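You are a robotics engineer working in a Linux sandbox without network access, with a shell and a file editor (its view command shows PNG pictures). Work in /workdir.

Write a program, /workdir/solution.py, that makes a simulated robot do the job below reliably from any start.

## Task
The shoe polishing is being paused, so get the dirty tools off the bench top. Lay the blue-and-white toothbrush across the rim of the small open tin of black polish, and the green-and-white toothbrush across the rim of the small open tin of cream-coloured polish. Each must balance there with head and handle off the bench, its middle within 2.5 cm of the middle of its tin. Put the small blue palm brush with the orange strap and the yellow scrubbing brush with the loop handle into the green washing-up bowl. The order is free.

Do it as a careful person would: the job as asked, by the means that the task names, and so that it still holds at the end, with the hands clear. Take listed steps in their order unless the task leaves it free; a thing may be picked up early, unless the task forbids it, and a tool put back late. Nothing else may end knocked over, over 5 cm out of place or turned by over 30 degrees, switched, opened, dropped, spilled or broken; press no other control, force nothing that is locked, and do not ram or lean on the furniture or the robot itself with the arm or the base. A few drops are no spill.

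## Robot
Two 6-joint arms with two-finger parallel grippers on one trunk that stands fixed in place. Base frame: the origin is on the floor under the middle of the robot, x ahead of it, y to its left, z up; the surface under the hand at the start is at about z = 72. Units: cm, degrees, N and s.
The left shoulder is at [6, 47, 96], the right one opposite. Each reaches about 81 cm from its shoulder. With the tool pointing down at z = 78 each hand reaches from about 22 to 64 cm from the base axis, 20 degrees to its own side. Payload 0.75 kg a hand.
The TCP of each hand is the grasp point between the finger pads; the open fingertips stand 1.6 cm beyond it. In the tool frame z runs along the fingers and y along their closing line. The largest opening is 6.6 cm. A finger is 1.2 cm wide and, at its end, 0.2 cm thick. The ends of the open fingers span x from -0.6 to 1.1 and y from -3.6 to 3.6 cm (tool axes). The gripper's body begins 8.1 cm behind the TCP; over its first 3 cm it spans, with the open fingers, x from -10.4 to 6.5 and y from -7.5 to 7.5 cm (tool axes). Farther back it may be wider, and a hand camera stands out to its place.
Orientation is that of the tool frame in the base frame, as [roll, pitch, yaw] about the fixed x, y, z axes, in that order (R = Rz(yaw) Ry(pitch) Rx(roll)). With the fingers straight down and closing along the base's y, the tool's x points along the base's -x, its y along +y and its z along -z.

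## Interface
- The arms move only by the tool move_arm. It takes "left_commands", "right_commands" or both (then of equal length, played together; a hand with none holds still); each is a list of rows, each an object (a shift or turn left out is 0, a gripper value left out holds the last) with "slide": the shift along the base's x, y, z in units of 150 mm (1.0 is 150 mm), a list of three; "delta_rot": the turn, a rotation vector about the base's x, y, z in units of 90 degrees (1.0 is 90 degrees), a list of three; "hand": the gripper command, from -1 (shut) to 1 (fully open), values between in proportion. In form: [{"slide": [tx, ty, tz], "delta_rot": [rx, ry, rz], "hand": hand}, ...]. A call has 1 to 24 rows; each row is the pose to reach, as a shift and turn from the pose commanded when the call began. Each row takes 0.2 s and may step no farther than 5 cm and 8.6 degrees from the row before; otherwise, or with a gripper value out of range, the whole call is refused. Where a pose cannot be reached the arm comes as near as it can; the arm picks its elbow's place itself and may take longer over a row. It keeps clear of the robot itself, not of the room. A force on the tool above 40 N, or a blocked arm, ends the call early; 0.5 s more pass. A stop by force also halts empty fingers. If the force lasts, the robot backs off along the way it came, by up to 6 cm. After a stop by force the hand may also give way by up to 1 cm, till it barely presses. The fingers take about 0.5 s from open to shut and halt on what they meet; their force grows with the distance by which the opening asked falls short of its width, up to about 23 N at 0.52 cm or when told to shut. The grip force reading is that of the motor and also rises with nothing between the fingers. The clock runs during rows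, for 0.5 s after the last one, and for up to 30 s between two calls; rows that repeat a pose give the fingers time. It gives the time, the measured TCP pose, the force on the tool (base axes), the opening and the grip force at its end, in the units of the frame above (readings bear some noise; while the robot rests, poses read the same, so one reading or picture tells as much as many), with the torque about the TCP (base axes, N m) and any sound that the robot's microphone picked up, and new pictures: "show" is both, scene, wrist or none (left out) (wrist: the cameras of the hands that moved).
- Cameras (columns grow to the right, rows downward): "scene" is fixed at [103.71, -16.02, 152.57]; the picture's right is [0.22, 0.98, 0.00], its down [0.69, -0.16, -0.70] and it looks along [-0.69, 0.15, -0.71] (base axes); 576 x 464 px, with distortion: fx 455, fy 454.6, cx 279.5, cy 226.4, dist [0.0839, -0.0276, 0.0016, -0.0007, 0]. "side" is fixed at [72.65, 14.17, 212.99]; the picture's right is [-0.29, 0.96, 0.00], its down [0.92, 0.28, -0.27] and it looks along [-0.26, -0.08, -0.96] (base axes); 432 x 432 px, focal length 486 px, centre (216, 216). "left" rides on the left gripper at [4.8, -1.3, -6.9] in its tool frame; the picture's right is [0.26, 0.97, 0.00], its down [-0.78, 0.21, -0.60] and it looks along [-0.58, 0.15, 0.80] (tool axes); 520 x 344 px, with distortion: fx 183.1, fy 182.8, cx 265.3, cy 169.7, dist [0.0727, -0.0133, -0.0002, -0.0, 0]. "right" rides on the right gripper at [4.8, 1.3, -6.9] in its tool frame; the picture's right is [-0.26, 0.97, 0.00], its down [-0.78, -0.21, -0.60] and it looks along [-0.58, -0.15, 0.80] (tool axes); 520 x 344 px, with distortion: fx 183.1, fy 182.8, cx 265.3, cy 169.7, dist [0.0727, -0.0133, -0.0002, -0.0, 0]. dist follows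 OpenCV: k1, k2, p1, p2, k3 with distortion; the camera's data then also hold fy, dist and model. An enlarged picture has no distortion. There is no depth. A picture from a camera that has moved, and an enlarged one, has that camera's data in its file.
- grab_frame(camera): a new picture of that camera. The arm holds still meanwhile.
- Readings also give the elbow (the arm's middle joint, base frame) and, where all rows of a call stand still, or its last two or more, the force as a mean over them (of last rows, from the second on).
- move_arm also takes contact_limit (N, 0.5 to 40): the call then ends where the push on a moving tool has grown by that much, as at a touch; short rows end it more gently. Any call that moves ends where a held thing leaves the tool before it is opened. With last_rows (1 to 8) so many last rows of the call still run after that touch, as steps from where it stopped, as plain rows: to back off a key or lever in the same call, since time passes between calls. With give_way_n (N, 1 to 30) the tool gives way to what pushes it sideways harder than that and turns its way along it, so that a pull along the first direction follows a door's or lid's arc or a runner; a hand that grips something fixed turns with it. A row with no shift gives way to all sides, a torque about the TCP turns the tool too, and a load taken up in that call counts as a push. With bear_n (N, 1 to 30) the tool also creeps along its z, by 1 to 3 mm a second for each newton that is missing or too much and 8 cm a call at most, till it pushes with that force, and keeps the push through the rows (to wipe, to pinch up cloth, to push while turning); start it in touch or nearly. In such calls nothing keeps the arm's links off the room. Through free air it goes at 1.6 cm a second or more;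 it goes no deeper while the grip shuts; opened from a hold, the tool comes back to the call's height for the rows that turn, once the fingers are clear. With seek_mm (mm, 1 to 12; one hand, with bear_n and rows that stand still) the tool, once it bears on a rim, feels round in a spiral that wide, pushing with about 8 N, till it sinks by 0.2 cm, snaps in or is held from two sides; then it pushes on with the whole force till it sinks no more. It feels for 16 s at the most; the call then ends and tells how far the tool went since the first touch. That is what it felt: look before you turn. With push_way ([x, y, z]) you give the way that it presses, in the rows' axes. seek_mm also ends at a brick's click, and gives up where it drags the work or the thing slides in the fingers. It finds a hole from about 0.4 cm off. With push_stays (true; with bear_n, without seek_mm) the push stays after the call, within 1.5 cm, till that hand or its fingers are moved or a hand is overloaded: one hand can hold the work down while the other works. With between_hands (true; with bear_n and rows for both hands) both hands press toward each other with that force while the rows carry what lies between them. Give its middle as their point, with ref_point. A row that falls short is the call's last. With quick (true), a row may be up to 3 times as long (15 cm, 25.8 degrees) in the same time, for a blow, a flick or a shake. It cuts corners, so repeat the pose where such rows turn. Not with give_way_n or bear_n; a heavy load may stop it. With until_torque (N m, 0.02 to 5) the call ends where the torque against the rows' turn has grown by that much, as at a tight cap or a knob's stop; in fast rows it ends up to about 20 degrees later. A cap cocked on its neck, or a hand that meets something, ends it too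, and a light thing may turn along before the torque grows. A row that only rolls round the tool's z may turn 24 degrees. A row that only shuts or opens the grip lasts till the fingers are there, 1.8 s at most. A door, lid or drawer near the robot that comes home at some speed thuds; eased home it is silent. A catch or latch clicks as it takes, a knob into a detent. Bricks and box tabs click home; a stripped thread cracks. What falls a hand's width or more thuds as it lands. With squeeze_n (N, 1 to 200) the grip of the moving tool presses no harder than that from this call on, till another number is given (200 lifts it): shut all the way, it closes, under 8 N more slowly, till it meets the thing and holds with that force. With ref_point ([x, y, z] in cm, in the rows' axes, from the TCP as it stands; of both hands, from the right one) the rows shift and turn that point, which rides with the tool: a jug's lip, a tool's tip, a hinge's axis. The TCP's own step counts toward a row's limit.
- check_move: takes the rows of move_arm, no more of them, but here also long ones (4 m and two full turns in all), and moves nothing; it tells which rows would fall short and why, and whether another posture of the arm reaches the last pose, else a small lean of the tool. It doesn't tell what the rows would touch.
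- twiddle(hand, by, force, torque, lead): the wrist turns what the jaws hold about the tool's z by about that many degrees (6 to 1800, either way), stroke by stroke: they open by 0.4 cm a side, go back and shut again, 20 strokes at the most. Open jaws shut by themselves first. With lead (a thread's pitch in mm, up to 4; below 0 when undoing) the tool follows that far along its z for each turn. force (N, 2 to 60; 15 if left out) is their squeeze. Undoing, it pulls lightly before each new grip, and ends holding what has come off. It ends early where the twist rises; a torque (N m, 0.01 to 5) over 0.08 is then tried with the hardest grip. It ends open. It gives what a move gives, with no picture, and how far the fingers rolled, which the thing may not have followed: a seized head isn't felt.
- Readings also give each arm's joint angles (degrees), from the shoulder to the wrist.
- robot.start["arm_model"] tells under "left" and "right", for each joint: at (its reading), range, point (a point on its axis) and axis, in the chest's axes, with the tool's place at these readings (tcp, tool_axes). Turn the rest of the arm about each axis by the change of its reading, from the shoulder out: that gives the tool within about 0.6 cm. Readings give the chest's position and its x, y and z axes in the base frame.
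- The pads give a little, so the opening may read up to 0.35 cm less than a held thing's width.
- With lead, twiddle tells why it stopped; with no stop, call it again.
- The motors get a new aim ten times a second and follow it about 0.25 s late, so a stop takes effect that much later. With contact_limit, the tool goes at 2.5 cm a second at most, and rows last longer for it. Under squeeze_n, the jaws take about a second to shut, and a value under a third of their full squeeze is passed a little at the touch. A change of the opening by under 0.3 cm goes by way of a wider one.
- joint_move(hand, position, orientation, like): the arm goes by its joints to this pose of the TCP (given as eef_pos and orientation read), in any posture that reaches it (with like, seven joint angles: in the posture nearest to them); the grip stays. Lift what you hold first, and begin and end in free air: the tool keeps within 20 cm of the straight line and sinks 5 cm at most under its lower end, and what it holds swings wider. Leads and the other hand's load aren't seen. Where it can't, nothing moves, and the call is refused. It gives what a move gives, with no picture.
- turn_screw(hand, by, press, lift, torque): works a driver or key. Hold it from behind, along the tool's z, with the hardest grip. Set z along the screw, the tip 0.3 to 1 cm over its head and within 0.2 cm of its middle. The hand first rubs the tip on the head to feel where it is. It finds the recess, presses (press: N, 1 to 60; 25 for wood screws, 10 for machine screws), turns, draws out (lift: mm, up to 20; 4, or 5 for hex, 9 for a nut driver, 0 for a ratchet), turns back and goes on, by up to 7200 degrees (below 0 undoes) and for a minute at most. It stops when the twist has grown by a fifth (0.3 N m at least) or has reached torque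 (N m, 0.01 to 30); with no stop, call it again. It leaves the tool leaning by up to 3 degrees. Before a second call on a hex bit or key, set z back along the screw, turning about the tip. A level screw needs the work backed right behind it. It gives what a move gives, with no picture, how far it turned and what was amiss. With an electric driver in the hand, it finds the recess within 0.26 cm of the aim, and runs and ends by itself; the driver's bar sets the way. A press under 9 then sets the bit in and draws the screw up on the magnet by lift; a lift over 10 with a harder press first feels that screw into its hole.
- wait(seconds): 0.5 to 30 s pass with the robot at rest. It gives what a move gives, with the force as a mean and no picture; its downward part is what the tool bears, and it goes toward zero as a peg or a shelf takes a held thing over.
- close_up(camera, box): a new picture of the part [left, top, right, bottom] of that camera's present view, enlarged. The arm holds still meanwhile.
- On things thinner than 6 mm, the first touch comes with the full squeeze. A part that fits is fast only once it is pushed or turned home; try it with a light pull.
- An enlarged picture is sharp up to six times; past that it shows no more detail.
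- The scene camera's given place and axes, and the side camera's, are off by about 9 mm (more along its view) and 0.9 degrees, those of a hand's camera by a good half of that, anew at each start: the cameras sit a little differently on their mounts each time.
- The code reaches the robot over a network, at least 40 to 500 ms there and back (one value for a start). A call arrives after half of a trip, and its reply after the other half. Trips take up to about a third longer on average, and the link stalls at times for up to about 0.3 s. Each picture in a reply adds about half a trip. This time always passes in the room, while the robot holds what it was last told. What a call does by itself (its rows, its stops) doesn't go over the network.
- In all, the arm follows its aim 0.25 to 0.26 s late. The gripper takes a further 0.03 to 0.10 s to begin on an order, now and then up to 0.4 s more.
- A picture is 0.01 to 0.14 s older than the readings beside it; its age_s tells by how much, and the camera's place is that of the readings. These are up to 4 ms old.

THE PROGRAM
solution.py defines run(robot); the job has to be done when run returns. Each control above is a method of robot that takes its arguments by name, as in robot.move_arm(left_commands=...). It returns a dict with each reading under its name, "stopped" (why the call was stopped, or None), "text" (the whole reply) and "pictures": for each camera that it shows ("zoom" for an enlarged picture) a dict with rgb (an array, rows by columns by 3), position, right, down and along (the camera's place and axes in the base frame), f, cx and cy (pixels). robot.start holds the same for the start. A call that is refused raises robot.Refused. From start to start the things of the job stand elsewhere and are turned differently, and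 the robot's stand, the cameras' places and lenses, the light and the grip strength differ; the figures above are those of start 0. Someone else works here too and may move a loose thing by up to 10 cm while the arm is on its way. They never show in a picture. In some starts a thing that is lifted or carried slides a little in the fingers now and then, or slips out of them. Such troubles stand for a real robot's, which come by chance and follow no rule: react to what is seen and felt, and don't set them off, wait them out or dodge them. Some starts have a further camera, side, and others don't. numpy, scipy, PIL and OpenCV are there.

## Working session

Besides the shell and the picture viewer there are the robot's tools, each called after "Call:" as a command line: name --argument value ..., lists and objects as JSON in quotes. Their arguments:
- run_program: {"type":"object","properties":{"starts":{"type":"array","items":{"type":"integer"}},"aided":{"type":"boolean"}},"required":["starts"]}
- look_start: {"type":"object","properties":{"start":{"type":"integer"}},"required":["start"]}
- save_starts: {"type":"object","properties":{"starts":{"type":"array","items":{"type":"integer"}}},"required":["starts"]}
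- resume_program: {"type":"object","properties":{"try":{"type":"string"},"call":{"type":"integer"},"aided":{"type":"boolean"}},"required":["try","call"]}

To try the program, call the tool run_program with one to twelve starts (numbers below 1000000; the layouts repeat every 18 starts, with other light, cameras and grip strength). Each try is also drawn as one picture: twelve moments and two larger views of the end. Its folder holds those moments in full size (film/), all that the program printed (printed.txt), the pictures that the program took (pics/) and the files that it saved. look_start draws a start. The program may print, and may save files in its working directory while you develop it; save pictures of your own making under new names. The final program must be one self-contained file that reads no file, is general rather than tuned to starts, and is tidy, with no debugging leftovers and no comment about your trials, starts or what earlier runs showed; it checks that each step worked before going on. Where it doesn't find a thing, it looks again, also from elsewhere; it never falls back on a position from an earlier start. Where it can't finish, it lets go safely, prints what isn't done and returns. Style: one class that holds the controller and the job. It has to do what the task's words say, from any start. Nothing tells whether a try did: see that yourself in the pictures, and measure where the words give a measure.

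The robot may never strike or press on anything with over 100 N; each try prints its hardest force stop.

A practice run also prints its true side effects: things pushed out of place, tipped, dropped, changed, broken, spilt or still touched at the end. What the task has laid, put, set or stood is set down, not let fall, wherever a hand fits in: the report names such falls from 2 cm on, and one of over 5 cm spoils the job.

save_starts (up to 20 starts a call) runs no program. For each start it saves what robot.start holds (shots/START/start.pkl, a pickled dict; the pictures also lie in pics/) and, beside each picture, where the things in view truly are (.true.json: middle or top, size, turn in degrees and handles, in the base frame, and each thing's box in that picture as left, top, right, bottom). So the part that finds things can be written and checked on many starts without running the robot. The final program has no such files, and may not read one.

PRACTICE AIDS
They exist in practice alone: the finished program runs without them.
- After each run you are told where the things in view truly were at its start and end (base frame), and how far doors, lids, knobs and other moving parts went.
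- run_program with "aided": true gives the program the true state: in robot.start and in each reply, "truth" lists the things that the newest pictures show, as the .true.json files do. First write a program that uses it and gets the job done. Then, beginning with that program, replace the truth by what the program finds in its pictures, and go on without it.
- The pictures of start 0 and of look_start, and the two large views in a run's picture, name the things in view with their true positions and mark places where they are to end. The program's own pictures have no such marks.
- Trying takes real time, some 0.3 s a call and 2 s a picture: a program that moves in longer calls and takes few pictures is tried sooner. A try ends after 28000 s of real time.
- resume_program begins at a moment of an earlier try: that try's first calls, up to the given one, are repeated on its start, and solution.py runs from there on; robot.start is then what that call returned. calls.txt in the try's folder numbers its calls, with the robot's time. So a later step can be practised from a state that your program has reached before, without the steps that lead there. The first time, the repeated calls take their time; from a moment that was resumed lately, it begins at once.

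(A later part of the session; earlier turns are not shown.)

```bash
cd /workdir; sed -n 1,340p src/f_job.py
```

```text
# ------------------------------------------------------------------ the controller and the job

CAMERA_ERROR = np.array([.9, .9, .9, .8, .8, .8])       # spread of a fixed camera's turn and shift
ARM_ERROR = np.array([3, 3, 3, .4, .4, .4])             # and of an arm's reading,
ARM_MEMORY = np.array([600, 600, 600, 200, 200, 200])   # which changes over so long a way
OPEN = 6.6
LOW, HIGH = 4.0, 9.0    # the last look is LOW above the grasp, the one before it HIGH farther back
BALANCE = -.6           # the point along a toothbrush that goes over the middle of its tin
CELLS = np.arange(10, 90), np.arange(-70, 70)


class Job:
    """Drives the arms through the job. A step that fails raises RuntimeError and is tried again."""

    def __init__(self, robot):
        self.robot, self.state = robot, robot.start
        self.arms = {hand: arm_of(robot.start, hand) for hand in SIDE}
        self.fixed = sorted(camera for camera in robot.start["pictures"] if camera not in SIDE)
        self.things = {name: SimpleNamespace(name=name, shape=model, origin=None, yaw=0.0, lie=np.eye(3), done=False)
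                       for name, model in SHAPES.items()}
        self.bowl = self.things["bowl"]
        self.hand = self.load = self.grasp = None
        self.white, self.mounts, self.bare, self.clutter = {}, {}, None, None
        sources = self.fixed + list(SIDE)
        self.slots = {name: 6 * i + np.arange(6) for i, name in enumerate(sources)}
        self.slots.update({name: 6 * len(sources) + 3 * i + np.arange(3) for i, name in enumerate(SHAPES)})
        spread = np.concatenate([ARM_ERROR if name in SIDE else CAMERA_ERROR for name in sources]
                                + [np.ones(3 * len(SHAPES))])
        self.estimate, self.covariance = np.zeros(len(spread)), np.diag(spread ** 2)

    # -------------------------------------------------------------- what is where

    def reading(self, hand):
        return (np.array(self.state[hand + "_eef_pos"], float),
                Rotation.from_euler("xyz", self.state[hand + "_orientation"], degrees=True).as_matrix())

    def width(self, hand):
        return self.state[hand + "_gripper_width"]

    def frame(self, hand, tcp, axes):
        """The axes that swing with an arm, in which its error is steadiest."""
        arm = self.arms[hand]
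        return about(2, heading(tcp - arm.tool * axes[..., 2] - arm.shoulder))

    def error(self, source, frame):
        """The turn and the shift from a source's given pose to its true one."""
        error = self.estimate[self.slots[source]]
        return rotation(frame @ error[:3]), frame @ error[3:]

    def pose(self, hand):
        tcp, axes = self.reading(hand)
        turn, shift = self.error(hand, self.frame(hand, tcp, axes))
        return tcp + shift, turn @ axes

    def as_read(self, hand, tcp, axes):
        turn, shift = self.error(hand, self.frame(hand, tcp, axes))
        return tcp - shift, np.swapaxes(turn, -1, -2) @ axes

    def drift(self, hand, way):
        """An arm's error is less well known after it has moved."""
        slot, keep = self.slots[hand], np.exp(-way / ARM_MEMORY)
        self.estimate[slot] *= keep
        self.covariance[slot] *= keep[:, None]
        self.covariance[:, slot] *= keep
        self.covariance[slot, slot] += (1 - keep ** 2) * ARM_ERROR ** 2

    def reset(self, thing, origin, yaw):
        """Forgets where a thing was."""
        slot = self.slots[thing.name]
        thing.origin, thing.yaw = np.array(origin, float), yaw
        self.estimate[slot] = origin[0], origin[1], yaw
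        self.covariance[slot] = self.covariance[:, slot] = 0
        self.covariance[slot, slot] = 30 ** 2

    def fuse(self, rows, residual, noise):
        gain = self.covariance @ rows.T @ np.linalg.inv(rows @ self.covariance @ rows.T + noise)
        self.estimate += gain @ residual
        self.covariance -= gain @ rows @ self.covariance
        self.covariance = (self.covariance + self.covariance.T) / 2
        for thing in self.standing():
            thing.origin[0], thing.origin[1], thing.yaw = self.estimate[self.slots[thing.name]]

    def register(self, thing, fit, view, may_have_moved):
        """Takes in a sighting, which also tells of the error of the camera that made it."""
        model, source = thing.shape, self.slots[view.source]
        spot = fit.origin + model.level * UP
        ray = spot - view.eye
        flatten = np.c_[np.eye(2), -ray[:2] / ray[2]]
        along, across, _ = about(2, fit.yaw).T
        rows = np.zeros((3, len(self.estimate)))
        rows[:, self.slots[thing.name]] = np.eye(3)
        rows[:2, source[:3]] = flatten @ np.radians(np.cross(np.eye(3), spot - view.pivot)) @ view.frame
        rows[:2, source[3:]] = -flatten @ view.frame
        rows[2, source[:3]] = across[:2] @ flatten @ np.cross(np.eye(3), along) @ view.frame
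        doubt = np.hypot(model.doubt, view.doubt * np.linalg.norm(ray)) * (1 + 8 * max(.8 - fit.quality, 0))
        doubt /= np.sqrt(fit.visible)
        noise = np.zeros((3, 3))
        noise[:2, :2] = doubt ** 2 * flatten @ flatten.T
        noise[2, 2] = (1 + np.degrees(doubt / model.slabs[0][0])) ** 2 if model.period else 1e6
        residual = np.zeros(3)
        if thing.origin is not None:
            residual[:] = *(fit.origin - thing.origin)[:2], wrap(fit.yaw - thing.yaw, model.period or 1)
        if thing.origin is None or residual @ np.linalg.solve(rows @ self.covariance @ rows.T + noise, residual) > 16:
            if not may_have_moved:
                return False
            self.reset(thing, fit.origin, fit.yaw)
            residual[:] = 0
        thing.origin[2] = fit.origin[2]
        self.fuse(rows, residual, noise)
        return True

    def standing(self, but=None):
        """The things whose places are known and that aren't in a hand."""
        return [thing for thing in self.things.values()
                if thing.origin is not None and thing is not self.load and thing is not but]

    def in_bowl(self, point):
        bowl = self.bowl
        return bowl.origin is not None and box_distance((point - bowl.origin) @ about(2, bowl.yaw), 14, 10, 5) < 0

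    def support(self, thing, point):
        """The height at which a thing would rest at a place."""
        if thing.name not in GOALS:
            return BENCH
        goal = self.things[GOALS[thing.name]]
        if goal is not self.bowl and goal.origin is not None and np.hypot(*(point - goal.origin)[:2]) < 4.5:
            return BENCH + goal.shape.top
        return BENCH + BOWL_FLOOR * self.in_bowl(point)

    # -------------------------------------------------------------- looking

    def view_of(self, camera, picture):
        view = make_view(picture)
        view.source, view.white = camera, self.white[camera]
        view.pivot, view.frame, view.doubt = view.eye, np.eye(3), .003
        if camera in SIDE:
            tcp, axes = self.reading(camera)
            view.eye = view.eye + axes @ self.mounts[camera]
            view.pivot, view.frame, view.doubt = tcp, self.frame(camera, tcp, axes), .008
        return view

    def grab(self, camera):
        return self.view_of(camera, self.robot.grab_frame(camera=camera)["pictures"][camera])

    def aligned(self, view):
        """A view with its camera where it is now thought to have been."""
        turn, shift = self.error(view.source, view.frame)
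        return SimpleNamespace(**{**vars(view), "eye": view.pivot + shift + turn @ (view.eye - view.pivot),
                                  "axes": view.axes @ turn.T, "pivot": view.pivot + shift})

    def unhidden(self, view, thing):
        """Where in a view nothing known may stand in front of a thing."""
        known = view.known.copy()
        top = thing.shape.top + (BENCH if thing.origin is None else thing.origin[2])
        if self.bowl.origin is not None and thing is not self.bowl:
            paint(known, view, placed(self.bowl, np.vstack([BOWL_RIM, BOWL_FOOT])), 0, 1)
            if GOALS.get(thing.name) == "bowl" or thing.origin is not None and self.in_bowl(thing.origin):
                paint(known, view, placed(self.bowl, BOWL_MOUTH), 1)
        for other in self.things.values():
            if other.origin is not None and other is not thing and other is not self.bowl \
                    and other.origin[2] + other.shape.top > top + .8:
                for body, _ in other.shape.parts:
                    paint(known, view, placed(other, body), 0, 3)
        for hand in SIDE:
            tcp, axes = self.pose(hand)
            if hand == view.source:
                for body in finger_bodies(self.width(hand)):
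                    paint(known, view, body @ axes.T + tcp, 0, 2)
                continue
            spheres = np.vstack(hand_spheres(hand, self.width(hand)))
            spheres[:, :3] = spheres[:, :3] @ axes.T + tcp
            forearm = beads([(spheres[-1, :3], self.state[hand + "_elbow"], 3.5)])
            for *centre, radius in np.vstack([spheres, forearm]):
                paint(known, view, centre + (radius + .5) * unit(grid(*[[-1, 0, 1]] * 3)), 0)
        return known & view.known

    def see(self, thing, view, radius=None):
        """Finds a thing in a view: within a radius of where it was, or anywhere on the bench."""
        seen = self.aligned(view)
        known = self.unhidden(seen, thing)
        wide = radius is None or thing.origin is None
        middle = np.array([44, 0, BENCH]) if wide else thing.origin
        reach = (26 if thing is self.bowl else 64) if wide else radius
        z = self.support(thing, middle) if not wide else BENCH
        fit = locate(seen, known, thing.shape, middle, reach, z)
        if fit and self.support(thing, fit.origin) != z:
            fit = locate(seen, known, thing.shape, fit.origin, 4, self.support(thing, fit.origin))
        return bool(fit) and self.register(thing, fit, view=seen, may_have_moved=True)

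    def glance(self, view, but=None):
        """Takes in the things that a view shows well and about where they are expected."""
        for thing in self.standing(but):
            seen = self.aligned(view)
            ray = thing.origin + thing.shape.level * UP - seen.eye
            known = self.unhidden(seen, thing)
            shown = sample(known, project(seen, placed(thing, hull_points(thing.shape)))).mean()
            if unit(ray)[2] < -.45 and shown > .4:
                yaws = thing.yaw + np.array([-6, 0, 6] if thing.shape.period else [0])
                fit = locate(seen, known, thing.shape, thing.origin, 4.9, thing.origin[2], yaws)
                if fit and fit.visible > .5 and fit.quality > .65:
                    self.register(thing, fit, seen, may_have_moved=False)
        bottle = self.things["spray bottle"]
        if bottle.origin is None:
            self.see(bottle, view)

    def look(self, camera, thing):
        """Takes a new picture and finds a thing in it near where it was."""
        view = self.grab(camera)
        if camera == self.hand and self.load:
            self.check_load(view)
        found = self.see(thing, view, 14)
        self.glance(view, but=thing)
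        return found

    def check_load(self, view):
        """Measures how the held thing sits in the fingers."""
        thing, seen = self.load, self.aligned(view)
        fit = locate(seen, self.unhidden(seen, thing), thing.shape, thing.origin, 4, thing.origin[2],
                     [thing.yaw], thing.lie)
        if fit:
            thing.origin, thing.yaw = fit.origin, fit.yaw
            self.grasp = self.grasp_on(thing)
        return bool(fit)

    def grasp_on(self, thing):
        tcp, axes = self.pose(self.hand)
        own = about(2, thing.yaw) @ thing.lie
        return SimpleNamespace(tcp=(tcp - thing.origin) @ own, axes=own.T @ axes, cost=0.0)

    def viewpoints(self, thing):
        """Views of the bench, those near a thing's last place first."""
        if thing.origin is not None and self.hand:
            yield from self.views_from(self.hand, [thing.origin[:2]])
        for camera in self.fixed:
            view = self.grab(camera)
            yield view
            height, width = view.known.shape
            for y in (-30, 30):
                corner = project(self.aligned(view), [42, y, BENCH]) - [width / 4, height / 4]
                left, top = np.clip(corner, 0, [width / 2, height / 2]).astype(int).tolist()
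                box = [left, top, left + width // 2, top + height // 2]
                yield self.view_of(camera, self.robot.close_up(camera=camera, box=box)["pictures"]["zoom"])
        if not self.load:
            for hand, side in SIDE.items():
                self.use(hand)
                yield from self.views_from(hand, [(30, 42 * side), (32, 22 * side), (54, 32 * side), (42, 4 * side)])

    def views_from(self, hand, places):
        """Views by an empty hand from high over each of some places."""
        arm = self.arms[hand]
        for place in places if not self.load else []:
            out = np.r_[place, arm.shoulder[2]] - arm.shoulder
            tcp = arm.shoulder + unit(out) * np.clip(np.linalg.norm(out) - 2, 24, 48)
            tcp[2] = BENCH + 28
            self.travel(hand, tcp, about(2, heading(out)) @ DOWN)
            yield self.grab(hand)

    def find(self, thing):
        for view in self.viewpoints(thing):
            if thing.origin is not None and self.see(thing, view, 16) or self.see(thing, view):
                self.glance(view, but=thing)
                return
        raise RuntimeError(f"the {thing.name} can't be seen")

    def survey(self):
        """Calibrates the cameras, and finds the things and the bare bench in the first pictures."""
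        for camera, picture in self.state["pictures"].items():
            view = make_view(picture)
            self.white[camera] = bench_colour(view)
            if camera in SIDE:
                self.mounts[camera] = mount_error(view, *self.reading(camera), self.width(camera))
        views = [self.view_of(camera, self.state["pictures"][camera]) for camera in self.fixed + list(SIDE)]
        for view in views[:len(self.fixed)]:
            self.glance(view)
            for thing in self.things.values():
                if thing.origin is None:
                    self.see(thing, view)
            if self.bare is None:
                self.bare = view, self.bare_pixels(view)
        for view in views[len(self.fixed):]:
            self.glance(view)

    def bare_pixels(self, view):
        """Where a view shows the bench or a known thing."""
        seen = self.aligned(view)
        bare = (features(seen, 1.5)[1]["bench"] > .3).astype(np.uint8) | (1 - view.known)
        for thing in self.standing():
            paint(bare, seen, placed(thing, hull_points(thing.shape)), 1, 4)
        return bare

    def map_clutter(self):
        """For each cell of the bench, the distance to whatever else lies there."""
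        view, bare = self.bare
        cells = grid(*CELLS, [BENCH])
        taken = (sample(1 - bare, project(self.aligned(view), cells)) > 0) & (cells[:, 0] > EDGE + 8)
        taken = cv2.morphologyEx(taken.reshape(len(CELLS[0]), -1).astype(np.uint8), cv2.MORPH_OPEN, np.ones((3, 3)))
        taken = cv2.morphologyEx(taken, cv2.MORPH_CLOSE, cv2.getStructuringElement(cv2.MORPH_ELLIPSE, (11, 11)))
        self.clutter = cv2.distanceTransform(1 - taken, cv2.DIST_L2, 5) - .5

    # -------------------------------------------------------------- choosing poses

    def clutter_gap(self, points):
        i, j = (np.clip(np.rint(points[..., k] - c[0]), 0, len(c) - 1).astype(int) for k, c in enumerate(CELLS))
        return prism_distance(self.clutter[i, j], points[..., 2] - BENCH - CLUTTER_HEIGHT)

    def pose_cost(self, hand, tcp, axes, width, spared=(), carried=False):
        """Cost of tool poses for reach and clearance. The fingers may come close to spared things."""
        arm = posture(self.arms[hand], *self.as_read(hand, tcp, axes))
        cost = crowding(arm.margin, 2.5)
        ok = cost < BLOCKED
        if not ok.any():
            return cost
        fingers, body = hand_spheres(hand, width)
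        if carried:
            points = (hull_points(self.load.shape) - self.grasp.tcp) @ self.grasp.axes
            body = np.vstack([body, np.c_[points, np.zeros(len(points))]])
        spheres, n = np.vstack([fingers, body]), len(fingers)
        forearm = arm.wrist[ok, None] + np.array([[.15], [.3], [.45]]) * (arm.elbow - arm.wrist)[ok, None]
        points = np.concatenate([tcp[ok, None] + apply(axes[ok], spheres[:, :3]), forearm], 1).astype(np.float32)
        radii = np.r_[spheres[:, 3], 3.6, 3.6, 3.6]
        finger_gap, body_gap = np.full(len(points), 9.0), (points[..., 2] - BENCH - radii)[:, n:].min(1)
        low, high = points.min((0, 1)), points.max((0, 1))
        for thing in self.standing():
            if np.linalg.norm(np.clip(thing.origin, low, high) - thing.origin) < sum(thing.shape.slabs[-1][::3]) + 7:
                gaps = distance_to(thing, points) - radii
                body_gap = np.minimum(body_gap, gaps[:, n:].min(1))
                if thing.name not in spared:
                    finger_gap = np.minimum(finger_gap, gaps[:, :n].min(1))
        clutter = np.clip(2 - (self.clutter_gap(points) - radii).min(1), 0, 4) ** 2
        cost[ok] += crowding(body_gap, 3) + crowding(finger_gap, 1.5) + .5 * clutter
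        return cost

    def way_cost(self, hand, tcp, axes, way, width, spared, limit=BLOCKED):
        """The worst cost on a way to tool poses, given as (rise, retreat along the tool) pairs."""
        cost = np.zeros(len(tcp))
        for rise, back in way:
            ok = cost < limit
            if ok.any():
                at = tcp[ok] + rise * UP - back * axes[ok, :, 2]
```

```bash
cd /workdir; sed -n 341,700p src/f_job.py; cat dev/z_debug.py dev/vw.py dev/off.py dev/build.py
```

```text
                cost[ok] = np.maximum(cost[ok], self.pose_cost(hand, at, axes[ok], width, spared))
        return np.where(cost < limit, cost, BLOCKED + cost)

    def take_cost(self, hand, thing, tcp, axes):
        way = [(0, 0), (LOW, 0), (LOW, HIGH / 2), (LOW, HIGH), (2 * LOW, 0)]
        return self.way_cost(hand, tcp, axes, way, thing.shape.grip.opening, (thing.name, GOALS[thing.name][-3:]))

    def ways_to_take(self, hand, thing):
        """The grasps by which a hand can take a thing, cheapest first."""
        ways = grasps(thing.shape)
        tcp, axes = map(np.array, zip(*[tool_pose(thing.origin, thing.yaw, way) for way in ways]))
        rolls = posture(self.arms[hand], tcp, axes).roll
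        for way, cost, roll in zip(ways, self.take_cost(hand, thing, tcp, axes), rolls):
            way.cost, way.roll = way.cost + cost, roll
        return sorted((way for way in ways if way.cost < BLOCKED), key=lambda way: way.cost)

    def spots(self, thing, goal):
        """Places for a thing in the bowl, on a tin or (with no goal) on the bare bench, with their costs."""
        if goal is None:
            x, y, yaws = grid(np.arange(EDGE + 7, 56, 3), span(39, 3), np.arange(0, 360, 30)).T
            origins = np.c_[x, y, np.full(len(x), BENCH)]
        elif goal is self.bowl:
            x, y, yaws = grid(span(9, 1.5), span(6, 1), np.arange(0, 360, 15)).T
            origins, yaws = placed(goal, np.c_[x, y, np.full(len(x), BOWL_FLOOR)]), yaws + goal.yaw
        else:
            yaws = np.arange(0, 360, 10)
            origins = goal.origin + goal.shape.top * UP - BALANCE * about(2, yaws)[..., 0]
        points = origins[:, None] + apply(about(2, yaws), hull_points(thing.shape))
        gap = np.full(len(origins), 9.0)
        for other in self.standing(but=thing):
            if other is not goal:
                gap = np.minimum(gap, distance_to(other, points).min(1))
        if goal is self.bowl:
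            local = (points - goal.origin) @ about(2, goal.yaw)
            cost = crowding(np.minimum(gap, -box_distance(local, 12.8, 8.8, 4).max(1)), 1.6)
        elif goal:
            cost = crowding(gap + .5, 2.5) + np.clip(3 - self.clutter_gap(points).min(1), 0, 4) ** 2
        else:
            gap = np.min([gap, self.clutter_gap(points).min(1), points[..., 0].min(1) - EDGE], axis=0)
            cost = crowding(gap - 1, 2.5) + BLOCKED * self.in_bowl(origins)
        ok = cost < BLOCKED
        return SimpleNamespace(goal=goal, origins=origins[ok], yaws=yaws[ok], cost=cost[ok])

    def lay_costs(self, hand, thing, spots, grasp, limit=BLOCKED):
        """The cost of setting a thing down at each spot; those over the limit aren't worked out."""
        tcp, axes = tool_pose(spots.origins, spots.yaws, grasp)
        cost = grasp.cost + spots.cost + ((posture(self.arms[hand], tcp, axes).roll - grasp.roll) / 110) ** 2
        ok = cost < limit
        top = self.hover_height(spots.goal)
        way = [(rise, 0) for rise in (0, top, 3, 6, 9, 13) if rise <= top]
        spared = () if spots.goal in (None, self.bowl) else (spots.goal.name,)
        cost[ok] += self.way_cost(hand, tcp[ok], axes[ok], way, thing.shape.grip.opening, spared + (thing.name,),
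                                  (limit - cost)[ok])
        return np.where(ok, cost, BLOCKED + cost)

    def hover_height(self, goal):
        return goal.shape.top + 3 if goal is self.bowl else LOW + 1

    def best_plan(self, thing, spots, ways):
        """The cheapest hand, grasp and spot, given each hand's grasps; None if there is none."""
        best, limit = None, BLOCKED
        for hand, grasp in sorted(((h, g) for h in ways for g in ways[h]), key=lambda way: way[1].cost):
            if grasp.cost < limit and len(spots.cost):
                cost = self.lay_costs(hand, thing, spots, grasp, limit)
                i = cost.argmin()
                if cost[i] < limit:
                    best = SimpleNamespace(hand=hand, grasp=grasp, goal=spots.goal, origin=spots.origins[i],
                                           yaw=spots.yaws[i], cost=cost[i])
                    limit = cost[i]
        return best

    def goal_spots(self, thing):
        """The spots at a thing's goal. In the bowl they leave room for a brush that is yet to come."""
        spots = self.spots(thing, self.things[GOALS[thing.name]])
        for other in self.standing(but=thing):
            if spots.goal is self.bowl and GOALS.get(other.name) == "bowl" and not other.done:
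                theirs = self.spots(other, self.bowl)
                costs = np.full(len(theirs.cost), 20.0)
                for hand in SIDE:
                    for grasp in self.ways_to_take(hand, other)[:10]:
                        costs = np.minimum(costs, self.lay_costs(hand, other, theirs, grasp, 20))
                points = spots.origins[:, None] + apply(about(2, spots.yaws), hull_points(thing.shape))
                room = np.full(len(spots.cost), 20.0)
                for i in np.argsort(costs)[:160]:
                    there = SimpleNamespace(**{**vars(other), "origin": theirs.origins[i], "yaw": theirs.yaws[i]})
                    room = np.minimum(room, costs[i] + crowding(distance_to(there, points).min(1), 1.5))
                spots.cost = spots.cost + room - room.min()
        return spots

    def relay_spots(self, thing, taker):
        """Spots on the bench from which the given hand can take a thing on to its goal."""
        spots, goal = self.spots(thing, None), self.goal_spots(thing)
        onward = np.full(len(spots.cost), BLOCKED)
        for grasp in grasps(thing.shape)[::3]:
            grasp.roll = 0
            cost = self.lay_costs(taker, thing, goal, grasp, 20).min(initial=BLOCKED)
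            if cost < BLOCKED:
                tcp, axes = tool_pose(spots.origins, spots.yaws, grasp)
                onward = np.minimum(onward, cost + self.take_cost(taker, thing, tcp, axes))
        spots.cost = spots.cost + onward
        return spots

    def plan(self, thing):
        """Straight to the goal if a hand can do that with room to spare, else by way of the bench."""
        self.map_clutter()
        ways = {hand: self.ways_to_take(hand, thing) for hand in SIDE}
        best = self.best_plan(thing, self.goal_spots(thing), ways)
        if best is None or best.cost > 30:
            for giver, taker in (("left", "right"), ("right", "left")):
                if ways[giver]:
                    relay = self.best_plan(thing, self.relay_spots(thing, taker), {giver: ways[giver]})
                    if relay and (best is None or relay.cost + 15 < best.cost):
                        best = relay
        if best is None:
            raise RuntimeError(f"no way to move the {thing.name} is clear")
        return best

    # -------------------------------------------------------------- moving

    def send(self, hand, rows):
        before = self.reading(hand)
        self.state = self.robot.move_arm(**{hand + "_commands": rows})
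        after = self.reading(hand)
        self.drift(hand, np.linalg.norm(after[0] - before[0]) + .3 * np.linalg.norm(rotvec(after[1] @ before[1].T)))
        if self.load and hand == self.hand:
            thing, (tcp, axes) = self.load, self.pose(hand)
            own = axes @ self.grasp.axes.T
            thing.origin, thing.yaw = tcp - own @ self.grasp.tcp, heading(own[:, 0])
            thing.lie = about(2, -thing.yaw) @ own
            if self.width(hand) < .4:
                self.let_go()
                raise RuntimeError(f"the {thing.name} slipped out of the fingers")
        if self.state["stopped"]:
            raise RuntimeError(self.state["stopped"])

    def follow(self, hand, tcps, axes, pace=3.0):
        """Leads the tool along straight lines through poses."""
        steps = [self.reading(hand)]
        for tcp, turned in zip(*self.as_read(hand, np.reshape(tcps, (-1, 3)), np.reshape(axes, (-1, 3, 3)))):
            last, last_axes = steps[-1]
            turn = rotvec(turned @ last_axes.T)
            n = int(max(np.linalg.norm(tcp - last) / pace, np.linalg.norm(turn) / 7.5)) + 1
            steps += [(last + k * (tcp - last), rotation(k * turn) @ last_axes) for k in np.arange(1, n + 1) / n]
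        steps += steps[-1:] * 2
        for i in range(0, len(steps) - 1, 22):
            base, base_axes = steps[i]
            self.send(hand, [{"slide": ((tcp - base) / 15).tolist(),
                              "delta_rot": (rotvec(turned @ base_axes.T) / 90).tolist()}
                             for tcp, turned in steps[i + 1:i + 23]])

    def settle(self, hand, tcp, axes, within, tries=3):
        """Corrects until the tool is over a place, and not below it."""
        for _ in range(tries):
            now, turned = self.pose(hand)
            if np.hypot(*(tcp - now)[:2]) < within and now[2] > tcp[2] - .7 \
                    and np.linalg.norm(rotvec(axes @ turned.T)) < 2 + 2 * within:
                break
            self.follow(hand, [tcp[0], tcp[1], tcp[2] if now[2] < tcp[2] - .7 else now[2]], axes)

    def rise(self, hand, height):
        tcp, axes = self.pose(hand)
        self.follow(hand, tcp + height * UP, axes, pace=2.0)
        self.settle(hand, tcp + height * UP, axes, 1.0, tries=1)

    def travel(self, hand, tcp, axes):
        """Goes to a pose at the lowest height that is clear, turning the way that the wrist allows."""
        self.map_clutter()
        start, start_axes = self.pose(hand)
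        change, tool = axes @ start_axes.T, self.arms[hand].tool
        spin = np.degrees(np.arctan2(change[1, 0] - change[0, 1], change[0, 0] + change[1, 1]))
        tilt = rotvec(about(2, -spin) @ change)
        routes = []
        for turn in (spin, spin - np.copysign(360, spin)):
            count = max(np.linalg.norm(tcp - start) / 2.8, np.hypot(turn, np.linalg.norm(tilt)) / 6.5)
            share = np.linspace(0, 1, int(count) + 2)
            turned = about(2, share * turn) @ rotation(np.outer(share, tilt)) @ start_axes
            line = np.linspace(start, tcp, len(share))
            path = line + tool * (turned[..., 2] - np.linspace(start_axes[:, 2], axes[:, 2], len(share)))
            for height in np.arange(line[:, 2].min(), max(BENCH + 40, line[:, 2].max() + 1), 2.0):
                path = np.c_[path[:, :2], np.maximum(line[:, 2], height)]
                cost = self.pose_cost(hand, path, turned, self.width(hand), carried=self.load is not None).max()
                routes.append((cost + .15 * height + abs(turn) / 90, path, turned))
        _, path, turned = min(routes, key=lambda route: route[0])
        if path[0, 2] > start[2] + .3:
            self.rise(hand, path[0, 2] - start[2])
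        self.follow(hand, path[1:], turned[1:], pace=4.5)
        if path[-1, 2] > tcp[2] + .3:
            self.settle(hand, path[-1], axes, 1.0, tries=1)
            self.follow(hand, tcp, axes)

    def lower(self, hand, tcp, axes, beyond):
        """Lowers the tool to a pose, and by as much as `beyond` past it, until it touches.

        Returns how high over the pose it touched, or None."""
        free_force, lag = None, 0.0
        for _ in range(30):
            left = self.pose(hand)[0][2] - tcp[2]
            if left + beyond < .15:
                break
            step = min(np.clip(left - 1.1, .35, 3.5), left + beyond)
            self.follow(hand, tcp + (left - step) * UP, axes, pace=1.2)
            now = self.pose(hand)[0]
            short, force = now[2] - tcp[2] - (left - step), self.state[hand + "_ft_force"][2]
            if free_force is None or short < min(.5 * step, .6):
                free_force, lag = force, 0.0
                continue
            lag += short
            if lag > .45 and force > free_force + 3.5:
                self.follow(hand, now + .7 * lag * UP, self.pose(hand)[1])
                return now[2] - tcp[2]
        return None

    def set_fingers(self, hand, width):
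        self.send(hand, [{"hand": 2 * width / OPEN - 1}] * 2)

    def let_go(self):
        thing, self.load = self.load, None
        thing.lie = np.eye(3)
        self.reset(thing, [*thing.origin[:2], self.support(thing, thing.origin)], thing.yaw)

    def park(self, hand):
        self.travel(hand, np.array([33, 45 * SIDE[hand], BENCH + 34]), DOWN)

    def use(self, hand):
        """Makes a hand the working one, with the other out of its way."""
        if self.hand and self.hand != hand:
            self.park(self.hand)
        self.hand = hand

    # -------------------------------------------------------------- the job

    def pick(self, thing, plan):
        hand, grasp, grip = plan.hand, plan.grasp, thing.shape.grip
        self.use(hand)
        self.set_fingers(hand, grip.opening)
        for back, allowed in ((HIGH, 4.0), (0, 1.2)):
            tcp, axes = tool_pose(thing.origin, thing.yaw, grasp)
            if self.take_cost(hand, thing, tcp[None], axes[None])[0] > grasp.cost + 8:
                raise RuntimeError(f"the way to the {thing.name} has changed")
            (self.travel if back else self.follow)(hand, tcp + LOW * UP - back * axes[:, 2], axes)
            if not self.look(hand, thing):
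                raise LookupError(thing)
            now, turned = tool_pose(thing.origin, thing.yaw, grasp)
            if np.hypot(*(now - tcp)[:2]) > allowed or np.linalg.norm(rotvec(turned @ axes.T)) > 8 * allowed:
                raise RuntimeError(f"the {thing.name} has moved")
        tcp, axes = now, turned
        self.settle(hand, tcp + 2 * UP, axes, .2, tries=4)
        to_floor = grip.point[2] - grip.past < .1
        touch = self.lower(hand, tcp, axes, 1.2 if to_floor else 0)
        if touch is not None and touch > .9:
            raise RuntimeError(f"the fingers met something over the {thing.name}")
        self.set_fingers(hand, 0)
        if abs(self.width(hand) - grip.width) > .6:
            raise RuntimeError(f"the fingers missed the {thing.name}")
        self.load, self.grasp = thing, self.grasp_on(thing)
        if self.check_load(self.grab(hand)) and np.hypot(*(self.grasp.tcp - grasp.tcp)[:2]) > 2:
            self.let_go()
            raise RuntimeError(f"the {thing.name} is held off its middle")
        self.rise(hand, LOW)

    def spot_for_load(self, goal):
        """The best spot for the held thing, as it now sits in the fingers."""
        thing, hand = self.load, self.hand
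        self.map_clutter()
        self.grasp.roll = posture(self.arms[hand], *self.reading(hand)).roll
        spots = self.goal_spots(thing) if goal else self.relay_spots(thing, "left" if hand == "right" else "right")
        plan = self.best_plan(thing, spots, {hand: [self.grasp]})
        if plan is None:
            raise RuntimeError(f"there is no clear place for the {thing.name}")
        return plan

    def set_down(self, plan):
        """Lowers the held thing from over its spot until it rests, lets go and draws back."""
        thing, hand = self.load, self.hand
        tcp, axes = tool_pose(plan.origin, plan.yaw, self.grasp)
        self.settle(hand, tcp + 2 * UP, axes, .4)
        touch = self.lower(hand, tcp, axes, 1.8)
        if touch is not None and touch > 3:
            raise RuntimeError(f"the {thing.name} met something on its way down")
        self.let_go()
        self.set_fingers(hand, min(thing.shape.grip.opening, self.width(hand) + 2.2))
        self.rise(hand, self.hover_height(plan.goal))

    def place(self, goal):
        thing, hand = self.load, self.hand
        plan = self.spot_for_load(goal)
        for _ in range(4):
            tcp, axes = tool_pose(plan.origin, plan.yaw, self.grasp)
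            self.travel(hand, tcp + self.hover_height(goal) * UP, axes)
            if goal is None:
                break
            if not self.look(hand, goal):
                self.find(goal)
            plan = self.spot_for_load(goal)
            now, turned = tool_pose(plan.origin, plan.yaw, self.grasp)
            if np.hypot(*(now - tcp)[:2]) < 2.5 and np.linalg.norm(rotvec(turned @ axes.T)) < 20:
                break
        else:
            raise RuntimeError(f"the {goal.name} isn't where it was")
        self.set_down(plan)
        if not self.look(hand, thing):
            raise LookupError(thing)
        thing.done = self.in_place(thing)

    def in_place(self, thing):
        goal = self.things[GOALS[thing.name]]
        if goal is self.bowl:
            return bool(self.in_bowl(thing.origin))
        along, across, _ = (goal.origin - thing.origin) @ about(2, thing.yaw)
        return along < 1.4 and np.hypot(along, across) < 2.1

    def recover(self):
        """After a failed step: opens an empty hand and lifts the working one clear."""
        if self.hand:
            if not self.load and self.width(self.hand) < 3.5:
                self.set_fingers(self.hand, min(self.width(self.hand) + 2.4, OPEN))
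            if self.pose(self.hand)[0][2] < BENCH + 12:
                self.rise(self.hand, LOW)

    def put_away(self, thing):
        goal, lost, trouble = self.things[GOALS[thing.name]], None, None
        for _ in range(8):
            try:
                if trouble:
                    self.recover()
                if not self.load:
                    for needed in (goal, thing):
                        if needed.origin is None or needed is lost:
                            self.find(needed)
                    thing.done, lost = self.in_place(thing), None
                    if thing.done:
                        return
                    plan = self.plan(thing)
                    self.pick(thing, plan)
                self.place(plan.goal)
                trouble = None
                if thing.done:
                    return
            except LookupError as error:
                trouble, lost = error, error.args[0]
            except RuntimeError as error:
                trouble = error

    def run(self):
        self.survey()
        for hand in SIDE:
            self.park(hand)
            self.glance(self.grab(hand))
        for name in GOALS:
            self.put_away(self.things[name])
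        self.park(self.hand)


def run(robot):
    Job(robot).run()

# ---- development logging
import pickle, traceback, functools, time
np.set_printoptions(suppress=True, precision=2, linewidth=220)
LOG=[]; TRUE={}; NOTES=[]
_N={'washing up bowl':'bowl','blue palm brush':'palm brush','scrubbing brush':'scrubbing brush','tin of black polish':'black tin','tin of clear polish':'cream tin','shoe cleaner spray':'spray bottle'}
def _truth(r):
    for x in r.get('truth') or []:
        n=_N.get(x['name']) or (('blue toothbrush' if x['centre'][1]>0 else 'green toothbrush') if x['name']=='toothbrush' else None)
        if n and 'centre' in x: TRUE[n]=x
class Proxy:
    def __init__(s,r): s.r=r; s.start=r.start; s.Refused=r.Refused; LOG.append(('start',{},r.start)); _truth(r.start)
    def __getattr__(s,n):
        def call(**kw):
            r=getattr(s.r,n)(**kw); LOG.append((n,kw,r)); _truth(r)
            if n=='move_arm' and (VERBOSE or r['stopped']):
                h='left' if 'left_commands' in kw else 'right'; rows=kw[h+'_commands']
                print('      #%d t%.1f %s n%d d%s ->%s F%s w%.2f %s'%(len(LOG)-1,r['t'],h[0],len(rows),np.array(rows[-1].get('slide',[0,0,0]))*15,r[h+'_eef_pos'],r[h+'_ft_force'],r[h+'_gripper_width'],r['stopped'] or ''))
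            return r
        return call
VERBOSE=True
def _wrap(name,after):
    f=getattr(Job,name)
    @functools.wraps(f)
    def g(self,*a,**k):
        try: r=f(self,*a,**k)
        except (RuntimeError,LookupError) as e:
            if not getattr(e,'told',0): e.told=1; print('!! #%d'%(len(LOG)-1),name,type(e).__name__,getattr(e.args[0],'name',e))
            raise
        if after: after(self,r,*a,**k)
        return r
    setattr(Job,name,g)
def _err(t):
    x=TRUE.get(t.name)
    return '' if not x else 'err %s %.0f tilt %s z %s'%(t.origin[:2]-x['centre'][:2],wrap(t.yaw-x['yaw'],t.shape.period or 1),x.get('tilt'),x['foot_top_z'])
def _note(self,t,view,ok): NOTES.append((len(LOG)-1,view.source,view.eye,view.axes,t.name,None if t.origin is None else t.origin.copy(),t.yaw,t.lie,ok))
def _reg(self,r,t,fit,view,may_have_moved):
    if may_have_moved or not r: print('  #%d seen'%(len(LOG)-1),view.source,t.name,fit.origin,'%.0f q%.2f v%.2f c%.2f'%(fit.yaw,fit.quality,fit.visible,fit.colour),'' if r else 'GATED',_err(t),self.estimate[self.slots[view.source]])
    NOTES.append((len(LOG)-1,view.source,view.eye,view.axes,t.name,fit.origin.copy(),fit.yaw,getattr(fit,'lie',np.eye(3)),may_have_moved))
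_wrap('register',_reg)
_wrap('see',lambda s,r,t,v,*a,**k: r or t.name=='spray bottle' or print('  #%d NOT SEEN'%(len(LOG)-1),v.source,t.name,a))
def _load(s,r,v):
    print('  #%d load'%(len(LOG)-1),r,'tcp in thing',s.grasp.tcp,'z',s.grasp.axes[:,2],'y',s.grasp.axes[:,1],_err(s.load)); _note(s,s.load,s.aligned(v),r)
_wrap('check_load',_load)
def _plan(s,p,t): print('PLAN',t.name,p.hand,p.goal and p.goal.name,'cost %.1f take %.1f'%(p.cost,p.grasp.cost),p.grasp.tcp,p.grasp.axes[:,2],p.origin,'%.0f'%p.yaw)
_wrap('plan',_plan)
_wrap('spot_for_load',lambda s,p,g: print('  spot cost %.1f'%p.cost,p.origin,'%.0f'%p.yaw))
_wrap('lower',lambda s,r,*a,**k: print('  #%d touch'%(len(LOG)-1),r))
_wrap('pick',lambda s,r,*a: print('  picked, width',s.width(s.hand)))
_wrap('put_away',lambda s,r,t: print('== #%d'%(len(LOG)-1),t.name,'done' if t.done else 'NOT DONE','t',s.state['t'],'cpu %.0f'%time.process_time()))
for _n in ('place','find','recover','set_down'): _wrap(_n,None)
def run(robot):
    try: Job(Proxy(robot)).run()
    except Exception: traceback.print_exc(file=__import__('sys').stdout)
    pickle.dump((LOG,NOTES),open('log.pkl','wb'))
from off import *
import glob
def run_dir(a): return sorted(glob.glob(f'/workdir/runs/{a}*'))[-1]
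def pic(L,k):
    P=L[k][2]['pictures']; return P.get('zoom') or P.get(L[k][1].get('camera')) or P['scene']
if __name__=='__main__':
    ims=[];lab=[]
    for a in sys.argv[1:]:
        if ':' in a: d,a=a.split(':'); L,N=pickle.load(open(run_dir(d)+'/log.pkl','rb'))
        k=int(a); v=make_view(pic(L,k)); im=v.rgb[:,:,::-1].copy()
        for n in N:
            if n[0]==k and n[5] is not None:
                v.eye,v.axes=n[2],n[3]; draw(im,v,SHAPES[n[4]],SimpleNamespace(origin=n[5],yaw=n[6]),n[7],(0,0,255) if n[8] else (0,255,255),1)
        ims.append(im); lab.append(d+' #'+a)
    sheet(ims,'/workdir/dev/a.png',3,560,372,lab)
import sys,json,pickle,time; sys.path.insert(0,'/workdir/dev')
from sheet import sheet
exec(compile(''.join(open(f'/workdir/src/{n}.py').read() for n in ('a_head','b_geom','c_models','d_vision','e_plan','f_job')),'/workdir/dev/all.py','exec'))
open('/workdir/dev/all.py','w').write(''.join(open(f'/workdir/src/{n}.py').read() for n in ('a_head','b_geom','c_models','d_vision','e_plan','f_job')))
np.set_printoptions(suppress=True,precision=2,linewidth=200)
NAMES={'washing up bowl':'bowl','blue palm brush':'palm brush','scrubbing brush':'scrubbing brush','tin of black polish':'black tin','tin of clear polish':'cream tin','shoe cleaner spray':'spray bottle'}
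def tname(x):
    if x['name']=='toothbrush': return 'blue toothbrush' if x['centre'][1]>0 else 'green toothbrush'
    return NAMES.get(x['name'])
def load(i):
    s=pickle.load(open(f'/workdir/shots/{i}/start.pkl','rb')); T={}
    for c in s['pictures']:
      for x in json.load(open(f'/workdir/shots/{i}/pics/000_{c}.true.json'))['things']:
        if 'size' in x and tname(x): T[tname(x)]=x
    return s,T
def draw(im,view,model,fit,lie=np.eye(3),col=(0,0,255),r=0):
    for rows in outline(model,fit.origin,about(2,fit.yaw)@lie,view.eye).values():
        for u in project(view,rows[:,:3]): cv2.circle(im,(int(round(u[0])),int(round(u[1]))),r,col,-1)
import sys
s=''.join(open(f'/workdir/src/{n}.py').read() for n in ('a_head','b_geom','c_models','d_vision','e_plan','f_job'))
if 'debug' in sys.argv: s+=open('/workdir/dev/z_debug.py').read()
open('/workdir/solution.py','w').write(s); compile(s,'s','exec'); print(s.count('\n'),'lines')
```

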